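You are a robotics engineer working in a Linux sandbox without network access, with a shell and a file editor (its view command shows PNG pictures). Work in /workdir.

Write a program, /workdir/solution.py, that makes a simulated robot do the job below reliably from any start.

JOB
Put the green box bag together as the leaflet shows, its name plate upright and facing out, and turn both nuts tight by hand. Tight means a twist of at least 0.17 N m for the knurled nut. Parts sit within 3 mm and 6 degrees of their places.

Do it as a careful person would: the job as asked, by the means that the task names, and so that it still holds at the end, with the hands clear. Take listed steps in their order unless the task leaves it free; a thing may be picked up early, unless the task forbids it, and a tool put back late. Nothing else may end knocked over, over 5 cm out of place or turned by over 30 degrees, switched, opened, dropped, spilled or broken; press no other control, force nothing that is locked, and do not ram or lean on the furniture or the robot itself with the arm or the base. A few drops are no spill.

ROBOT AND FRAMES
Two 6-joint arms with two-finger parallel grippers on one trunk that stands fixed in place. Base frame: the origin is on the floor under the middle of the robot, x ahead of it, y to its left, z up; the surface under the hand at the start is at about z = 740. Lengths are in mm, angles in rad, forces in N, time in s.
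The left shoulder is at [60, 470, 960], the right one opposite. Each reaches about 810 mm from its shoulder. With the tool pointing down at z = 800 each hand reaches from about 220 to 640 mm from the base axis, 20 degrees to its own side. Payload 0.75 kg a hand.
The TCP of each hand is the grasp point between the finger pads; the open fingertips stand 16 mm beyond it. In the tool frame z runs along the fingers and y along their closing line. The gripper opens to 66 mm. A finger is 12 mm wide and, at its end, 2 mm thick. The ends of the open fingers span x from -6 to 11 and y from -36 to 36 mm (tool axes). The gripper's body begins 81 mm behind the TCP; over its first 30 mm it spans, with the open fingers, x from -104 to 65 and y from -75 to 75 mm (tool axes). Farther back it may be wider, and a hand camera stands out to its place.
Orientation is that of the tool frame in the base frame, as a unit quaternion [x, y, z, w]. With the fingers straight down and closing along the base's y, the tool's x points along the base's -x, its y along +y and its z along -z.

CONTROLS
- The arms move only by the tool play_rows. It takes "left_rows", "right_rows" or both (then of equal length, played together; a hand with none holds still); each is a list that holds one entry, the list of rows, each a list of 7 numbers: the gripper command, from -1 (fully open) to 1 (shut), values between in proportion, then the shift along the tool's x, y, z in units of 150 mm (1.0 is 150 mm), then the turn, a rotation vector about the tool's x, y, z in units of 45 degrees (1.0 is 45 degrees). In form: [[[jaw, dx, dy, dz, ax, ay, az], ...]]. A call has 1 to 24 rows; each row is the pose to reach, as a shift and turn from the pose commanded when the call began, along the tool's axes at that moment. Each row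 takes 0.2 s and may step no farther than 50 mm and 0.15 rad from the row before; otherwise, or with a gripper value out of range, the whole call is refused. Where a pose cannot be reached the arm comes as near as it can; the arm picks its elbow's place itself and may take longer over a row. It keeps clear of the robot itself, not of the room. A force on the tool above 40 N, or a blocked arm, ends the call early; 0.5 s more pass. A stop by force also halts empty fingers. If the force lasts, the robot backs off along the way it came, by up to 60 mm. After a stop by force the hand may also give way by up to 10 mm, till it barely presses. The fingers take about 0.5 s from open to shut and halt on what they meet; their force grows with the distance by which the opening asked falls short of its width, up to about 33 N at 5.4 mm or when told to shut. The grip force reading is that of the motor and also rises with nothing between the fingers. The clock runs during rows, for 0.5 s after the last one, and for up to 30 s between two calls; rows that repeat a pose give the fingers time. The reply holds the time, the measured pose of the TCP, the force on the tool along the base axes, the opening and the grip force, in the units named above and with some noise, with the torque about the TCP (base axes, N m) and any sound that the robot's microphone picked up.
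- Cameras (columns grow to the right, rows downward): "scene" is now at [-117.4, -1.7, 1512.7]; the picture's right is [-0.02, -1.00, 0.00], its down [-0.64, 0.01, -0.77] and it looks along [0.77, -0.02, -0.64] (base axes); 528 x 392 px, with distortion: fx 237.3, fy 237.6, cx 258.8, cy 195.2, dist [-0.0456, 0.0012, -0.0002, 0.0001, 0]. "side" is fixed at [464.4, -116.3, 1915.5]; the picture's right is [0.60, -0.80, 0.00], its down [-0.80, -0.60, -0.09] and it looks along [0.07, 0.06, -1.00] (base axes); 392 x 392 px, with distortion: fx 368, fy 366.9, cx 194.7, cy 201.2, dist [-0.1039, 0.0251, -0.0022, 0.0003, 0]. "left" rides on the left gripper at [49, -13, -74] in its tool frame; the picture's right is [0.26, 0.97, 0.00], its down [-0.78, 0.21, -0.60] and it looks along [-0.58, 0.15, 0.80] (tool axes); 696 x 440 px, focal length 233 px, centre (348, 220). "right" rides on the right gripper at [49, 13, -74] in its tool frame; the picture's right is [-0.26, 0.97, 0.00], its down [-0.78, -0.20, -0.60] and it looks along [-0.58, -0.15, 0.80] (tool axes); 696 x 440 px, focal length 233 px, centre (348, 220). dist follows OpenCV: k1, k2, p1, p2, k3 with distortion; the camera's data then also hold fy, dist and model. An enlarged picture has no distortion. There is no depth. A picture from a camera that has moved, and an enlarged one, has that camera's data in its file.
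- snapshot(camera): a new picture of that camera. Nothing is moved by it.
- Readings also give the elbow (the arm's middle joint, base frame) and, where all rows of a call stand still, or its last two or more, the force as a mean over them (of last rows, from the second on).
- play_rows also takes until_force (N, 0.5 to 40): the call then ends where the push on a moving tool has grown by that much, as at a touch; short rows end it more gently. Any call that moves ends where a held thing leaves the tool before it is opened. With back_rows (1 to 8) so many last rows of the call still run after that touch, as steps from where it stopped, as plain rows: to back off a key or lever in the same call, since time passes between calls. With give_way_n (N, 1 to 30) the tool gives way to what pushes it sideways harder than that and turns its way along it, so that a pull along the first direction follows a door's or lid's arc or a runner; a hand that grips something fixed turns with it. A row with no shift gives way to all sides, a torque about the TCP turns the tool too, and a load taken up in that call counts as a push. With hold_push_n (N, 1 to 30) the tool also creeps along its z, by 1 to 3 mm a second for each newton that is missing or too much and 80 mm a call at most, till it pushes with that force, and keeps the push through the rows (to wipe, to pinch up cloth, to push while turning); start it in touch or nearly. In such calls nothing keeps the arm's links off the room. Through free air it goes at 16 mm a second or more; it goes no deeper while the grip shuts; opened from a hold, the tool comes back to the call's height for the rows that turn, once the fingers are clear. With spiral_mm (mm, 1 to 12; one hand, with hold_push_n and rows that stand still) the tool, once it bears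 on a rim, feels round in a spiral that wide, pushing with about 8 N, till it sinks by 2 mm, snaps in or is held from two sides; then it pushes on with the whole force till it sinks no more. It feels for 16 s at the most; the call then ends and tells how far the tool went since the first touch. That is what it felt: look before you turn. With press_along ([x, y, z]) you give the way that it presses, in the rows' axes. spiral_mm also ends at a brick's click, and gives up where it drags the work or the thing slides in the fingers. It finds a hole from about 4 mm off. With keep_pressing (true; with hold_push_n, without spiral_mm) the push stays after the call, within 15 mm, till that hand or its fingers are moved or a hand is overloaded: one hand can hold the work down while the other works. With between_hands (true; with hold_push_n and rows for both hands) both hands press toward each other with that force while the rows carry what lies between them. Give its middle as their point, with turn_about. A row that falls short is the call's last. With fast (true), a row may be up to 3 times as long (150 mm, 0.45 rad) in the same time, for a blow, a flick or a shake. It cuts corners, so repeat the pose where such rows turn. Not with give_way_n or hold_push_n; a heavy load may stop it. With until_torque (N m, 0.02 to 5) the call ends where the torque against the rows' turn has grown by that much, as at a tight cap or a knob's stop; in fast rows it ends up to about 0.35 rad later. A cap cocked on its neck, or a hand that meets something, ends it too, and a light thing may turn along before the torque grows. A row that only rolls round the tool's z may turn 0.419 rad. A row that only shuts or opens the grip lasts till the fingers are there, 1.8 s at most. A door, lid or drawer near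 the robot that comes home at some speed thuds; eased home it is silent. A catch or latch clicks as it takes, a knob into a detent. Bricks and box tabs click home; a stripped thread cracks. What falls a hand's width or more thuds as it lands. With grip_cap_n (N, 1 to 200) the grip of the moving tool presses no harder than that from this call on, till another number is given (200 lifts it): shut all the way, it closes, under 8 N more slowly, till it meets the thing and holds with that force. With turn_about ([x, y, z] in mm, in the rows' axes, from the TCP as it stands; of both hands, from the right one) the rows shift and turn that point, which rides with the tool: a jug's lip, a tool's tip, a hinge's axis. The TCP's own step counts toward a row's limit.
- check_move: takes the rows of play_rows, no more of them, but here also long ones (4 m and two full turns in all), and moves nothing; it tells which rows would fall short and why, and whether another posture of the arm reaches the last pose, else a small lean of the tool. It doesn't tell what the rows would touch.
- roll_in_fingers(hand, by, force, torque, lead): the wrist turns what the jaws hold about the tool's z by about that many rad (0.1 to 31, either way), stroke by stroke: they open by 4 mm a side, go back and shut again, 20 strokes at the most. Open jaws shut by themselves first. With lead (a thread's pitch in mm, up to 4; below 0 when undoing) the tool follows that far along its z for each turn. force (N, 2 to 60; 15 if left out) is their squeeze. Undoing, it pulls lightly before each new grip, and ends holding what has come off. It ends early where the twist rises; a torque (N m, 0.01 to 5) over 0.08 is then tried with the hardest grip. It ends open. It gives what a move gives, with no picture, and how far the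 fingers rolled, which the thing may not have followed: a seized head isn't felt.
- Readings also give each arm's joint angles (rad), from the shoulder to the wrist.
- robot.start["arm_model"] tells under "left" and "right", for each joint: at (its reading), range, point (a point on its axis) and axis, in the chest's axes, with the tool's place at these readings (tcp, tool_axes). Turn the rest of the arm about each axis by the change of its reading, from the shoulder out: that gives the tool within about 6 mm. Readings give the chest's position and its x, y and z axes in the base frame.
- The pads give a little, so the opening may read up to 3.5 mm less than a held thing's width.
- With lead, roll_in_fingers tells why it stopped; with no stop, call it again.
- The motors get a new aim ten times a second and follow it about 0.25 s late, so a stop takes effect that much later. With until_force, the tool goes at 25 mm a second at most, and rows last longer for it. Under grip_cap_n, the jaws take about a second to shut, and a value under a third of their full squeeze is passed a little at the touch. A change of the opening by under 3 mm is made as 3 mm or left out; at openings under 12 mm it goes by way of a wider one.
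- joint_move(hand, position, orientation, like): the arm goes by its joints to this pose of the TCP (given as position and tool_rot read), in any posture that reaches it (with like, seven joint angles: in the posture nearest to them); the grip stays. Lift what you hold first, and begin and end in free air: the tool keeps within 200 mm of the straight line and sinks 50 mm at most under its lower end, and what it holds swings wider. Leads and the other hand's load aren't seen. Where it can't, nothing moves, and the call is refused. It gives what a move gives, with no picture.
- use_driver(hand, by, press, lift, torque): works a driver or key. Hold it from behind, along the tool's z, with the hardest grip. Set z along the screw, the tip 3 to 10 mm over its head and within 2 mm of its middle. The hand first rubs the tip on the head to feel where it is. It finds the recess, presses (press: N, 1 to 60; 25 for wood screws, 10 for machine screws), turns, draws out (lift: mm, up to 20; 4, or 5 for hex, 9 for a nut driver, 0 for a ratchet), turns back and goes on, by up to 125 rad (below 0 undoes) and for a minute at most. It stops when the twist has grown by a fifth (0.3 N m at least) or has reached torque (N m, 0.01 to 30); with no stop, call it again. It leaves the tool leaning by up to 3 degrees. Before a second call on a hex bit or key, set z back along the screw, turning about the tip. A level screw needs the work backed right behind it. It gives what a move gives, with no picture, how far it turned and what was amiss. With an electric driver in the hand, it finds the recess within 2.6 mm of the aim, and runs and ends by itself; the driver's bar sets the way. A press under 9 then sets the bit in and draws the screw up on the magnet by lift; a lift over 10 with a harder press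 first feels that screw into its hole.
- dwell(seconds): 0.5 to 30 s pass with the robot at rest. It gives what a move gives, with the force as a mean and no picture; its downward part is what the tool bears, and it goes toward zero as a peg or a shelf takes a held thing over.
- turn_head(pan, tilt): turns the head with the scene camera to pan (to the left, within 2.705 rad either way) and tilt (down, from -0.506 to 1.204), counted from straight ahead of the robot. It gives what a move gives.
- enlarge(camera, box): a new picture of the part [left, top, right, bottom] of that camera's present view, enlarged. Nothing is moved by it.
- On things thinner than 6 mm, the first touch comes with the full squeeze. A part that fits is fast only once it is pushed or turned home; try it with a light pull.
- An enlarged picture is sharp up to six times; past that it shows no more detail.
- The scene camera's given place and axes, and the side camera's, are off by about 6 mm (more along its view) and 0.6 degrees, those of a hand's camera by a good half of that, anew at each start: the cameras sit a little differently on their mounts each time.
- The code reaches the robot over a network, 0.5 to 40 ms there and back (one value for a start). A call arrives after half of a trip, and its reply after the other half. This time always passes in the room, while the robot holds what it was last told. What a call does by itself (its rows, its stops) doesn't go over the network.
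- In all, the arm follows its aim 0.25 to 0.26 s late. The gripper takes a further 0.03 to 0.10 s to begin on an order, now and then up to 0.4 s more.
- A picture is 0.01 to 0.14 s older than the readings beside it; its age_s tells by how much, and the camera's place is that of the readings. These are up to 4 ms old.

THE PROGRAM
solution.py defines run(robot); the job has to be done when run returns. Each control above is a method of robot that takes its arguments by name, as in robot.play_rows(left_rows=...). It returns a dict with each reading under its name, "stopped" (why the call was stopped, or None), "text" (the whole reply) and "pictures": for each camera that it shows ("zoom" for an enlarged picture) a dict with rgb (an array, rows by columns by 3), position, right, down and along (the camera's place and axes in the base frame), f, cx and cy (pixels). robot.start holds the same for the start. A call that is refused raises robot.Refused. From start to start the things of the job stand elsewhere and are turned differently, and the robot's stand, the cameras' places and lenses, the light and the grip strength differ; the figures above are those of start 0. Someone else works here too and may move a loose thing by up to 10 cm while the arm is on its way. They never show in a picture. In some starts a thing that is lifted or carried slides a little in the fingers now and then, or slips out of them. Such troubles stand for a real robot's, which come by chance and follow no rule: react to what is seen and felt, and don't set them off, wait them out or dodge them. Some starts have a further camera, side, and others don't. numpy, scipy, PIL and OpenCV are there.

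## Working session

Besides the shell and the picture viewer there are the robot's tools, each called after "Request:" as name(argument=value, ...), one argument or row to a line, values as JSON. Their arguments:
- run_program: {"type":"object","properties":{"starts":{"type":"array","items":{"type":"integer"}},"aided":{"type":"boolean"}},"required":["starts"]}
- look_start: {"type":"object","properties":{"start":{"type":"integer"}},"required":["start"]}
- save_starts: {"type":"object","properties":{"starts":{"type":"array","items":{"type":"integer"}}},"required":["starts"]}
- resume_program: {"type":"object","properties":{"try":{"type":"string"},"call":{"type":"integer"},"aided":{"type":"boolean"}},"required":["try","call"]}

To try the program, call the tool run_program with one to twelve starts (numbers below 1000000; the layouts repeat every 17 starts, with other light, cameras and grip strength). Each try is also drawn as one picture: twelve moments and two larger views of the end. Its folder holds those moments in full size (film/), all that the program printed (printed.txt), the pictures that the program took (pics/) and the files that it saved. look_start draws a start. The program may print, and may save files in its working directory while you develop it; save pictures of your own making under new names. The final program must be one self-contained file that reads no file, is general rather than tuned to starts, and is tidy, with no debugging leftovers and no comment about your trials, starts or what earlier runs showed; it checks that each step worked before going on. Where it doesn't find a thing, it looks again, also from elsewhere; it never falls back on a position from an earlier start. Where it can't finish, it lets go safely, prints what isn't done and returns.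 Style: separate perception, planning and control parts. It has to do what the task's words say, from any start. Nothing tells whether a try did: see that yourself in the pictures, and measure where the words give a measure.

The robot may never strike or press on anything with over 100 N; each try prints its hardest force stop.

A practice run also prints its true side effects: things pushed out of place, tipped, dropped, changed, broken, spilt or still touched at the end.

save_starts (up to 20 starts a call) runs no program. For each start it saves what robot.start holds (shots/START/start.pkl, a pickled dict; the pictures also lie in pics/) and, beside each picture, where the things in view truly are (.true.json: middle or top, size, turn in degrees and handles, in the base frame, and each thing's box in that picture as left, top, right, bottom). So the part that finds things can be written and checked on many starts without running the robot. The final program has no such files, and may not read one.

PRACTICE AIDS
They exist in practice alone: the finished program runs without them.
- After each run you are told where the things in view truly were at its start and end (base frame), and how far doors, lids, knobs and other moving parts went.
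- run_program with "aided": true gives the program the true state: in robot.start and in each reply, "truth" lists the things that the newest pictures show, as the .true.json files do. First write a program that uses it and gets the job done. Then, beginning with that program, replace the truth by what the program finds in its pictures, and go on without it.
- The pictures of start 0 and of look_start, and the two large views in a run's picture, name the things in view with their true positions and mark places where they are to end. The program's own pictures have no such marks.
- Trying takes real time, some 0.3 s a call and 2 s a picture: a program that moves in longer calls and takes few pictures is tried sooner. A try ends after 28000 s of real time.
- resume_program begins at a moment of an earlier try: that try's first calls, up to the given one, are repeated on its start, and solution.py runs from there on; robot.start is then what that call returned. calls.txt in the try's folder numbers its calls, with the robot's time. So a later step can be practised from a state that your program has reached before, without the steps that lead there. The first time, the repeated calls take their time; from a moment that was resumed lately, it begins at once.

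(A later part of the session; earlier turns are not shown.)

Request:
run_program(
  starts=[700,701,702,703,704,705,706,707,708,709,710,711],
)

```text
start 700: the program ran to its end; ended at 1983 s after 1050 calls; force stops 0; side effects: none; picture: runs/062_start700/film.png
truly, at the start (base frame, mm): bag lining middle [599.0, 172.0, 788.0], turned 144.0 degrees; divider middle [392.0, 278.0, 791.0], turned -83.0 degrees; divider middle [401.0, 211.0, 791.0], turned -83.0 degrees; mirror panel middle [410.0, 140.0, 790.0], turned -83.0 degrees; name plate middle [419.0, 72.0, 762.0], turned -83.0 degrees; bag rim middle [416.0, -352.0, 757.0], turned -104.0 degrees; bag handle middle [563.0, -286.0, 776.0], turned -86.0 degrees; leather washer middle [622.0, -232.0, 744.0], turned 41.0 degrees; leather washer middle [319.0, -195.0, 744.0], turned 73.0 degrees; knurled nut middle [263.0, -13.0, 751.0], turned 49.0 degrees; knurled nut middle [317.0, 200.0, 751.0], turned 123.0 degrees; panel holder middle [406.0, 177.0, 752.0], turned -83.0 degrees; box bag middle [466.0, -100.0, 807.0], turned -90.0 degrees; rim rest middle [416.0, -352.0, 747.0], turned -104.0 degrees
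truly, at the end (base frame, mm): bag lining middle [248.0, 3.0, 797.0], turned 89.0 degrees; divider middle [248.0, 38.0, 798.0], turned -1.0 degrees; divider middle [247.0, -31.0, 798.0], turned -1.0 degrees; mirror panel middle [247.0, 4.0, 797.0], turned -91.0 degrees; name plate middle [210.0, 4.0, 825.0], turned -91.0 degrees; bag rim middle [247.0, 4.0, 847.0], turned 89.0 degrees; bag handle middle [247.0, 3.0, 887.0], turned -91.0 degrees; leather washer middle [245.0, -91.0, 860.0], turned 118.0 degrees; leather washer middle [249.0, 99.0, 860.0], turned -18.0 degrees; knurled nut middle [250.0, 99.0, 876.0], turned 96.0 degrees; knurled nut middle [246.0, -91.0, 876.0], turned 44.0 degrees
Setback: the left arm was stopped: stopped in row 10 (left hand): the held thing left the tool; the commanded pose is now the measured one
Setback: the right arm was stopped: stopped in row 12 (right hand): the held thing left the tool; the commanded pose is now the measured one
Done: the bag is put together, and both nuts are tight

start 701: the program ran to its end; ended at 1584 s after 857 calls; force stops 0; side effects: none; picture: runs/062_start701/film.png
truly, at the start (base frame, mm): bag lining middle [594.0, 210.0, 788.0], turned 16.0 degrees; divider middle [466.0, 395.0, 791.0], turned -98.0 degrees; divider middle [457.0, 328.0, 791.0], turned -98.0 degrees; mirror panel middle [447.0, 256.0, 790.0], turned -98.0 degrees; name plate middle [437.0, 189.0, 762.0], turned -98.0 degrees; bag rim middle [566.0, -291.0, 757.0], turned -75.0 degrees; bag handle middle [701.0, -202.0, 776.0], turned 84.0 degrees; leather washer middle [565.0, 55.0, 744.0], turned -76.0 degrees; leather washer middle [548.0, -98.0, 744.0], turned 128.0 degrees; knurled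 nut middle [261.0, 43.0, 751.0], turned 165.0 degrees; knurled nut middle [263.0, 231.0, 751.0], turned 172.0 degrees; box bag middle [466.0, 0.0, 807.0], turned -90.0 degrees; panel holder middle [452.0, 294.0, 752.0], turned -98.0 degrees; rim rest middle [566.0, -291.0, 747.0], turned -75.0 degrees
truly, at the end (base frame, mm): bag lining middle [252.0, 7.0, 797.0], turned -91.0 degrees; divider middle [254.0, 41.0, 798.0], turned -1.0 degrees; divider middle [252.0, -27.0, 798.0], turned -1.0 degrees; mirror panel middle [253.0, 7.0, 797.0], turned -91.0 degrees; name plate middle [214.0, 8.0, 825.0], turned -92.0 degrees; bag rim middle [253.0, 8.0, 847.0], turned 88.0 degrees; bag handle middle [251.0, 7.0, 887.0], turned -92.0 degrees; leather washer middle [255.0, 102.0, 860.0], turned -114.0 degrees; leather washer middle [249.0, -88.0, 860.0], turned -174.0 degrees; knurled nut middle [249.0, -88.0, 876.0], turned 108.0 degrees; knurled nut middle [255.0, 102.0, 876.0], turned -37.0 degrees
Setback: the left hand doesn't see the washer 1
Done: the bag is put together, and both nuts are tight

start 702: the program ran to its end; ended at 2123 s after 1128 calls; force stops 0; side effects: none; picture: runs/062_start702/film.png
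truly, at the start (base frame, mm): bag lining middle [608.0, 251.0, 788.0], turned 93.0 degrees; divider middle [469.0, 488.0, 791.0], turned -82.0 degrees; divider middle [478.0, 421.0, 791.0], turned -82.0 degrees; mirror panel middle [488.0, 350.0, 790.0], turned -82.0 degrees; name plate middle [497.0, 282.0, 762.0], turned -82.0 degrees; bag rim middle [485.0, -254.0, 757.0], turned -107.0 degrees; bag handle middle [618.0, -158.0, 776.0], turned -79.0 degrees; leather washer middle [685.0, -225.0, 744.0], turned -77.0 degrees; leather washer middle [557.0, -4.0, 744.0], turned -163.0 degrees; knurled nut middle [481.0, 215.0, 751.0], turned 162.0 degrees; knurled nut middle [328.0, 242.0, 751.0], turned -159.0 degrees; box bag middle [466.0, 50.0, 807.0], turned -90.0 degrees; rim rest middle [485.0, -254.0, 747.0], turned -107.0 degrees; panel holder middle [483.0, 387.0, 752.0], turned -82.0 degrees
truly, at the end (base frame, mm): bag lining middle [259.0, 11.0, 797.0], turned -93.0 degrees; divider middle [260.0, 45.0, 798.0], turned -2.0 degrees; divider middle [257.0, -23.0, 798.0], turned -3.0 degrees; mirror panel middle [259.0, 10.0, 797.0], turned -93.0 degrees; name plate middle [221.0, 13.0, 825.0], turned -93.0 degrees; bag rim middle [259.0, 12.0, 847.0], turned 88.0 degrees; bag handle middle [259.0, 11.0, 886.0], turned -93.0 degrees; leather washer middle [254.0, -84.0, 860.0], turned -74.0 degrees; leather washer middle [263.0, 106.0, 860.0], turned 135.0 degrees; knurled nut middle [254.0, -84.0, 876.0], turned 162.0 degrees; knurled nut middle [263.0, 106.0, 875.0], turned 9.0 degrees
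Setback: the left arm was stopped: stopped in row 9 (left hand): the held thing left the tool; the commanded pose is now the measured one
Setback: the lining isn't held the way that was planned
Setback: the right arm was stopped: stopped in row 10 (right hand): the held thing left the tool; the commanded pose is now the measured one
Setback: the right arm was stopped: stopped in row 24 (right hand): the held thing left the tool; the commanded pose is now the measured one
Done: the bag is put together, and both nuts are tight

start 703: the program ran to its end; ended at 1747 s after 964 calls; force stops 0; side effects: none; picture: runs/062_start703/film.png
truly, at the start (base frame, mm): bag lining middle [600.0, 43.0, 788.0], turned -101.0 degrees; divider middle [550.0, 381.0, 791.0], turned -101.0 degrees; divider middle [537.0, 314.0, 791.0], turned -101.0 degrees; mirror panel middle [524.0, 243.0, 790.0], turned -101.0 degrees; name plate middle [512.0, 176.0, 762.0], turned -101.0 degrees; bag rim middle [526.0, -354.0, 757.0], turned -86.0 degrees; bag handle middle [286.0, -89.0, 776.0], turned -87.0 degrees; leather washer middle [642.0, -166.0, 744.0], turned 48.0 degrees; leather washer middle [379.0, -247.0, 744.0], turned 67.0 degrees; knurled nut middle [380.0, -74.0, 751.0], turned 72.0 degrees; knurled nut middle [365.0, 197.0, 751.0], turned -173.0 degrees; box bag middle [466.0, -50.0, 807.0], turned -90.0 degrees; panel holder middle [531.0, 281.0, 752.0], turned -101.0 degrees; rim rest middle [526.0, -354.0, 747.0], turned -86.0 degrees
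truly, at the end (base frame, mm): bag lining middle [262.0, 5.0, 797.0], turned -94.0 degrees; divider middle [265.0, 39.0, 798.0], turned -4.0 degrees; divider middle [260.0, -29.0, 798.0], turned -4.0 degrees; mirror panel middle [263.0, 5.0, 797.0], turned -94.0 degrees; name plate middle [224.0, 7.0, 826.0], turned -94.0 degrees; bag rim middle [261.0, 6.0, 847.0], turned 86.0 degrees; bag handle middle [262.0, 5.0, 886.0], turned -94.0 degrees; leather washer middle [268.0, 100.0, 860.0], turned 76.0 degrees; leather washer middle [255.0, -90.0, 860.0], turned -116.0 degrees; knurled nut middle [255.0, -90.0, 876.0], turned -124.0 degrees; knurled nut middle [268.0, 100.0, 876.0], turned -111.0 degrees
Setback: the right arm was stopped: stopped in row 10 (right hand): the held thing left the tool; the commanded pose is now the measured one
Done: the bag is put together, and both nuts are tight

start 704: the program ran to its end; ended at 2077 s after 1049 calls; force stops 0; side effects: none; picture: runs/062_start704/film.png
truly, at the start (base frame, mm): bag lining middle [291.0, 302.0, 788.0], turned 169.0 degrees; divider middle [571.0, 272.0, 791.0], turned -99.0 degrees; divider middle [560.0, 205.0, 791.0], turned -99.0 degrees; mirror panel middle [549.0, 134.0, 790.0], turned -99.0 degrees; name plate middle [539.0, 67.0, 762.0], turned -99.0 degrees; bag rim middle [373.0, -364.0, 757.0], turned -88.0 degrees; bag handle middle [685.0, -413.0, 776.0], turned 132.0 degrees; leather washer middle [646.0, -161.0, 744.0], turned 144.0 degrees; leather washer middle [544.0, -189.0, 744.0], turned -69.0 degrees; knurled nut middle [331.0, -49.0, 751.0], turned 102.0 degrees; knurled nut middle [445.0, 186.0, 751.0], turned 163.0 degrees; panel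 holder middle [555.0, 171.0, 752.0], turned -99.0 degrees; box bag middle [466.0, -100.0, 807.0], turned -90.0 degrees; rim rest middle [373.0, -364.0, 747.0], turned -88.0 degrees
truly, at the end (base frame, mm): bag lining middle [261.0, 8.0, 797.0], turned 89.0 degrees; divider middle [262.0, 42.0, 798.0], turned -1.0 degrees; divider middle [260.0, -26.0, 798.0], turned -1.0 degrees; mirror panel middle [261.0, 7.0, 797.0], turned 89.0 degrees; name plate middle [223.0, 8.0, 825.0], turned -91.0 degrees; bag rim middle [261.0, 8.0, 847.0], turned -91.0 degrees; bag handle middle [260.0, 7.0, 887.0], turned -91.0 degrees; leather washer middle [262.0, 102.0, 860.0], turned 114.0 degrees; leather washer middle [258.0, -88.0, 860.0], turned 111.0 degrees; knurled nut middle [259.0, -88.0, 876.0], turned 81.0 degrees; knurled nut middle [263.0, 102.0, 876.0], turned -155.0 degrees; rim rest middle [373.0, -364.0, 747.0], turned -88.0 degrees
Setback: the right arm was stopped: stopped in row 9 (right hand): the held thing left the tool; the commanded pose is now the measured one
Setback: the right arm was stopped: stopped in row 11 (right hand): the held thing left the tool; the commanded pose is now the measured one
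Done: the bag is put together, and both nuts are tight

start 705: the program ran to its end; ended at 1503 s after 774 calls; force stops 0; side effects: none; picture: runs/062_start705/film.png
truly, at the start (base frame, mm): bag lining middle [666.0, 189.0, 788.0], turned 89.0 degrees; divider middle [475.0, 242.0, 791.0], turned -90.0 degrees; divider middle [475.0, 174.0, 791.0], turned -90.0 degrees; mirror panel middle [475.0, 102.0, 790.0], turned -90.0 degrees; name plate middle [475.0, 34.0, 762.0], turned -90.0 degrees; bag rim middle [468.0, -419.0, 757.0], turned -64.0 degrees; bag handle middle [610.0, -420.0, 776.0], turned 89.0 degrees; leather washer middle [379.0, -188.0, 744.0], turned -98.0 degrees; leather washer middle [231.0, -283.0, 744.0], turned -81.0 degrees; knurled nut middle [421.0, 9.0, 751.0], turned 5.0 degrees; knurled nut middle [353.0, 19.0, 751.0], turned -105.0 degrees; box bag middle [466.0, -150.0, 807.0], turned -90.0 degrees; panel holder middle [475.0, 140.0, 752.0], turned -90.0 degrees; rim rest middle [468.0, -419.0, 747.0], turned -64.0 degrees
truly, at the end (base frame, mm): bag lining middle [278.0, -1.0, 797.0], turned 90.0 degrees; divider middle [278.0, 33.0, 798.0], turned 0.0 degrees; divider middle [278.0, -36.0, 798.0], turned 0.0 degrees; mirror panel middle [278.0, -2.0, 797.0], turned -89.0 degrees; name plate middle [240.0, -3.0, 826.0], turned -90.0 degrees; bag rim middle [279.0, -1.0, 848.0], turned -90.0 degrees; bag handle middle [204.0, 2.0, 750.0], turned 90.0 degrees; leather washer middle [379.0, -188.0, 744.0], turned -98.0 degrees; leather washer middle [231.0, -283.0, 744.0], turned -81.0 degrees; knurled nut middle [420.0, 10.0, 751.0], turned 4.0 degrees; knurled nut middle [419.0, 309.0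, 751.0], turned -135.0 degrees
Setback: the right arm was stopped: stopped in row 6 (right hand): the held thing left the tool; the commanded pose is now the measured one
Setback: the right arm was stopped: stopped in row 17 (right hand): the held thing left the tool; the commanded pose is now the measured one
Setback: the right arm was stopped: stopped in row 5 (right hand): the held thing left the tool; the commanded pose is now the measured one
Setback: no hand gets at the handle
Setback: no hand gets at the handle
Setback: no hand gets at the handle
Setback: no hand gets at the handle
Setback: no hand gets at the handle
Setback: no hand gets at the handle
Not done: fit the handle, fit the washer 1, fit the washer 2, fit the nut 1, fit the nut 2, tighten the nut 1, tighten the nut 2

start 706: the program ran to its end; ended at 2128 s after 1098 calls; force stops 0; side effects: none; picture: runs/062_start706/film.png
truly, at the start (base frame, mm): bag lining middle [583.0, 89.0, 788.0], turned 88.0 degrees; divider middle [485.0, 336.0, 791.0], turned -86.0 degrees; divider middle [490.0, 268.0, 791.0], turned -86.0 degrees; mirror panel middle [495.0, 196.0, 790.0], turned -86.0 degrees; name plate middle [500.0, 128.0, 762.0], turned -86.0 degrees; bag rim middle [410.0, -346.0, 757.0], turned -98.0 degrees; bag handle middle [644.0, -423.0, 776.0], turned -163.0 degrees; leather washer middle [633.0, -89.0, 744.0], turned -86.0 degrees; leather washer middle [390.0, -173.0, 744.0], turned 104.0 degrees; knurled nut middle [333.0, 175.0, 751.0], turned 145.0 degrees; knurled nut middle [419.0, 167.0, 751.0], turned 116.0 degrees; box bag middle [466.0, -100.0, 807.0], turned -90.0 degrees; rim rest middle [410.0, -346.0, 747.0], turned -98.0 degrees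; panel holder middle [492.0, 234.0, 752.0], turned -86.0 degrees
truly, at the end (base frame, mm): bag lining middle [268.0, 4.0, 797.0], turned 87.0 degrees; divider middle [270.0, 38.0, 798.0], turned -3.0 degrees; divider middle [266.0, -30.0, 798.0], turned -3.0 degrees; mirror panel middle [267.0, 5.0, 797.0], turned -93.0 degrees; name plate middle [231.0, 6.0, 825.0], turned -93.0 degrees; bag rim middle [269.0, 5.0, 847.0], turned -93.0 degrees; bag handle middle [268.0, 4.0, 887.0], turned 87.0 degrees; leather washer middle [273.0, 99.0, 860.0], turned -84.0 degrees; leather washer middle [263.0, -91.0, 860.0], turned -72.0 degrees; knurled nut middle [273.0, 99.0, 876.0], turned -160.0 degrees; knurled nut middle [264.0, -91.0, 876.0], turned 88.0 degrees
Setback: the right arm was stopped: stopped in row 10 (right hand): the held thing left the tool; the commanded pose is now the measured one
Done: the bag is put together, and both nuts are tight

start 707: the program ran to its end; ended at 2347 s after 1201 calls; force stops 0; side effects: none; picture: runs/062_start707/film.png
truly, at the start (base frame, mm): bag lining middle [644.0, 156.0, 788.0], turned -78.0 degrees; divider middle [536.0, 371.0, 791.0], turned -104.0 degrees; divider middle [519.0, 306.0, 791.0], turned -104.0 degrees; mirror panel middle [501.0, 236.0, 790.0], turned -104.0 degrees; name plate middle [484.0, 170.0, 762.0], turned -104.0 degrees; bag rim middle [518.0, -327.0, 757.0], turned -98.0 degrees; bag handle middle [679.0, -149.0, 776.0], turned -104.0 degrees; leather washer middle [319.0, -112.0, 744.0], turned -81.0 degrees; leather washer middle [390.0, -217.0, 744.0], turned 101.0 degrees; knurled nut middle [397.0, 160.0, 751.0], turned -116.0 degrees;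 knurled nut middle [281.0, 201.0, 751.0], turned 102.0 degrees; box bag middle [516.0, -50.0, 807.0], turned -90.0 degrees; rim rest middle [518.0, -327.0, 747.0], turned -98.0 degrees; panel holder middle [511.0, 273.0, 752.0], turned -104.0 degrees
truly, at the end (base frame, mm): bag lining middle [268.0, 2.0, 797.0], turned -89.0 degrees; divider middle [267.0, 36.0, 798.0], turned 0.0 degrees; divider middle [268.0, -33.0, 798.0], turned 1.0 degrees; mirror panel middle [267.0, 2.0, 797.0], turned -89.0 degrees; name plate middle [230.0, 1.0, 825.0], turned -89.0 degrees; bag rim middle [268.0, 2.0, 847.0], turned 91.0 degrees; bag handle middle [268.0, 1.0, 887.0], turned -89.0 degrees; leather washer middle [269.0, -93.0, 860.0], turned 98.0 degrees; leather washer middle [267.0, 96.0, 860.0], turned -112.0 degrees; knurled nut middle [270.0, -93.0, 876.0], turned -130.0 degrees; knurled nut middle [267.0, 97.0, 876.0], turned 60.0 degrees
Setback: the plate isn't seen in its place
Setback: the right hand gets no proper hold of the plate
Setback: the right hand gets no proper hold of the plate
Setback: the right arm was stopped: stopped in row 6 (right hand): the held thing left the tool; the commanded pose is now the measured one
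Setback: the right hand doesn't see the bag
Done: the bag is put together, and both nuts are tight

start 708: the program ran to its end; ended at 1870 s after 1058 calls; force stops 0; side effects: none; picture: runs/062_start708/film.png
truly, at the start (base frame, mm): bag lining middle [684.0, 226.0, 788.0], turned -148.0 degrees; divider middle [513.0, 377.0, 791.0], turned -82.0 degrees; divider middle [522.0, 309.0, 791.0], turned -82.0 degrees; mirror panel middle [531.0, 238.0, 790.0], turned -82.0 degrees; name plate middle [540.0, 170.0, 762.0], turned -82.0 degrees; bag rim middle [540.0, -338.0, 757.0], turned -96.0 degrees; bag handle middle [710.0, -345.0, 776.0], turned -108.0 degrees; leather washer middle [655.0, -116.0, 744.0], turned 101.0 degrees; leather washer middle [288.0, -291.0, 744.0], turned -151.0 degrees; knurled nut middle [332.0, 84.0, 751.0], turned 61.0 degrees; knurled nut middle [324.0, 281.0, 751.0], turned 122.0 degrees; panel holder middle [527.0, 276.0, 752.0], turned -82.0 degrees; box bag middle [516.0, -50.0, 807.0], turned -90.0 degrees
truly, at the end (base frame, mm): bag lining middle [267.0, -1.0, 797.0], turned 88.0 degrees; divider middle [268.0, 34.0, 798.0], turned -2.0 degrees; divider middle [266.0, -35.0, 798.0], turned -2.0 degrees; mirror panel middle [267.0, 0.0, 797.0], turned -92.0 degrees; name plate middle [230.0, 1.0, 825.0], turned -92.0 degrees; bag rim middle [268.0, 1.0, 847.0], turned 88.0 degrees; bag handle middle [267.0, 0.0, 886.0], turned 88.0 degrees; leather washer middle [271.0, 95.0, 860.0], turned 109.0 degrees; leather washer middle [264.0, -94.0, 860.0], turned -67.0 degrees; knurled nut middle [264.0, -95.0, 876.0], turned -87.0 degrees; knurled nut middle [271.0, 95.0, 876.0], turned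 107.0 degrees
Setback: the right arm was stopped: stopped in row 1 (right hand): the held thing left the tool; the commanded pose is now the measured one
Done: the bag is put together, and both nuts are tight

start 709: the program ran to its end; ended at 1643 s after 958 calls; force stops 0; side effects: none; picture: runs/062_start709/film.png
truly, at the start (base frame, mm): bag lining middle [593.0, 220.0, 788.0], turned 95.0 degrees; divider middle [442.0, 419.0, 791.0], turned -75.0 degrees; divider middle [459.0, 353.0, 791.0], turned -75.0 degrees; mirror panel middle [478.0, 283.0, 790.0], turned -75.0 degrees; name plate middle [495.0, 218.0, 762.0], turned -75.0 degrees; bag rim middle [459.0, -259.0, 757.0], turned -72.0 degrees; bag handle middle [641.0, -137.0, 776.0], turned -86.0 degrees; leather washer middle [294.0, -25.0, 744.0], turned -69.0 degrees; leather washer middle [621.0, 94.0, 744.0], turned -77.0 degrees; knurled nut middle [376.0, 138.0, 751.0], turned -100.0 degrees; knurled nut middle [374.0, 199.0, 751.0], turned -119.0 degrees; panel holder middle [468.0, 320.0, 752.0], turned -75.0 degrees; box bag middle [466.0, 50.0, 807.0], turned -90.0 degrees; rim rest middle [459.0, -259.0, 747.0], turned -72.0 degrees
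truly, at the end (base frame, mm): bag lining middle [269.0, 3.0, 797.0], turned -91.0 degrees; divider middle [270.0, 38.0, 798.0], turned -1.0 degrees; divider middle [268.0, -30.0, 798.0], turned -1.0 degrees; mirror panel middle [269.0, 3.0, 797.0], turned -92.0 degrees; name plate middle [231.0, 4.0, 825.0], turned -91.0 degrees; bag rim middle [270.0, 4.0, 847.0], turned -91.0 degrees; bag handle middle [268.0, 3.0, 886.0], turned -91.0 degrees; leather washer middle [271.0, 98.0, 860.0], turned 126.0 degrees; leather washer middle [266.0, -92.0, 860.0], turned -40.0 degrees; knurled nut middle [267.0, -91.0, 876.0], turned -78.0 degrees; knurled nut middle [271.0, 99.0, 875.0], turned -128.0 degrees
Done: the bag is put together, and both nuts are tight

start 710: the program ran to its end; ended at 1493 s after 823 calls; force stops 0; side effects: none; picture: runs/062_start710/film.png
truly, at the start (base frame, mm): bag lining middle [309.0, 310.0, 788.0], turned -3.0 degrees; divider middle [575.0, 312.0, 791.0], turned -70.0 degrees; divider middle [599.0, 248.0, 791.0], turned -70.0 degrees; mirror panel middle [624.0, 181.0, 790.0], turned -70.0 degrees; name plate middle [648.0, 117.0, 762.0], turned -70.0 degrees; bag rim middle [552.0, -357.0, 757.0], turned -87.0 degrees; bag handle middle [651.0, -321.0, 776.0], turned -87.0 degrees; leather washer middle [444.0, -82.0, 744.0], turned -18.0 degrees; leather washer middle [434.0, -185.0, 744.0], turned -55.0 degrees; knurled nut middle [453.0, 103.0, 751.0], turned -84.0 degrees; knurled nut middle [233.0, 137.0, 751.0], turned 117.0 degrees; box bag middle [516.0, -50.0, 807.0], turned -90.0 degrees; rim rest middle [552.0, -357.0, 747.0], turned -87.0 degrees
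truly, at the end (base frame, mm): bag lining middle [267.0, 2.0, 797.0], turned -91.0 degrees; divider middle [268.0, 36.0, 798.0], turned -1.0 degrees; divider middle [267.0, -33.0, 798.0], turned -1.0 degrees; mirror panel middle [267.0, 1.0, 797.0], turned -91.0 degrees; name plate middle [229.0, 3.0, 825.0], turned -91.0 degrees; bag rim middle [267.0, 2.0, 847.0], turned -91.0 degrees; bag handle middle [266.0, 1.0, 886.0], turned 89.0 degrees; leather washer middle [269.0, 96.0, 860.0], turned -43.0 degrees; leather washer middle [264.0, -94.0, 860.0], turned 147.0 degrees; knurled nut middle [269.0, 97.0, 876.0], turned -54.0 degrees; knurled nut middle [264.0, -93.0, 876.0], turned 48.0 degrees
Done: the bag is put together, and both nuts are tight

start 711: the program ran to its end; ended at 1823 s after 984 calls; force stops 0; side effects: none; picture: runs/062_start711/film.png
truly, at the start (base frame, mm): bag lining middle [671.0, 134.0, 788.0], turned -54.0 degrees; divider middle [620.0, 475.0, 791.0], turned -101.0 degrees; divider middle [607.0, 408.0, 791.0], turned -101.0 degrees; mirror panel middle [593.0, 337.0, 790.0], turned -101.0 degrees; name plate middle [580.0, 271.0, 762.0], turned -101.0 degrees; bag rim middle [665.0, -121.0, 757.0], turned -71.0 degrees; bag handle middle [493.0, -237.0, 776.0], turned 59.0 degrees; leather washer middle [427.0, -32.0, 744.0], turned 15.0 degrees; leather washer middle [327.0, -136.0, 744.0], turned -129.0 degrees; knurled nut middle [365.0, 130.0, 751.0], turned 74.0 degrees; knurled nut middle [434.0, 414.0, 751.0], turned -30.0 degrees; box bag middle [516.0, 50.0, 807.0], turned -90.0 degrees
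truly, at the end (base frame, mm): bag lining middle [261.0, 3.0, 797.0], turned -91.0 degrees; divider middle [261.0, 38.0, 798.0], turned -1.0 degrees; divider middle [260.0, -31.0, 798.0], turned -1.0 degrees; mirror panel middle [260.0, 4.0, 797.0], turned -91.0 degrees; name plate middle [223.0, 4.0, 825.0], turned -91.0 degrees; bag rim middle [261.0, 4.0, 847.0], turned 89.0 degrees; bag handle middle [260.0, 4.0, 886.0], turned 89.0 degrees; leather washer middle [259.0, -91.0, 860.0], turned -159.0 degrees; leather washer middle [262.0, 98.0, 860.0], turned -128.0 degrees; knurled nut middle [259.0, -91.0, 876.0], turned 65.0 degrees; knurled nut middle [262.0, 99.0, 876.0], turned 5.0 degrees
Setback: the plate isn't seen in its place
Done: the bag is put together, and both nuts are tight
```

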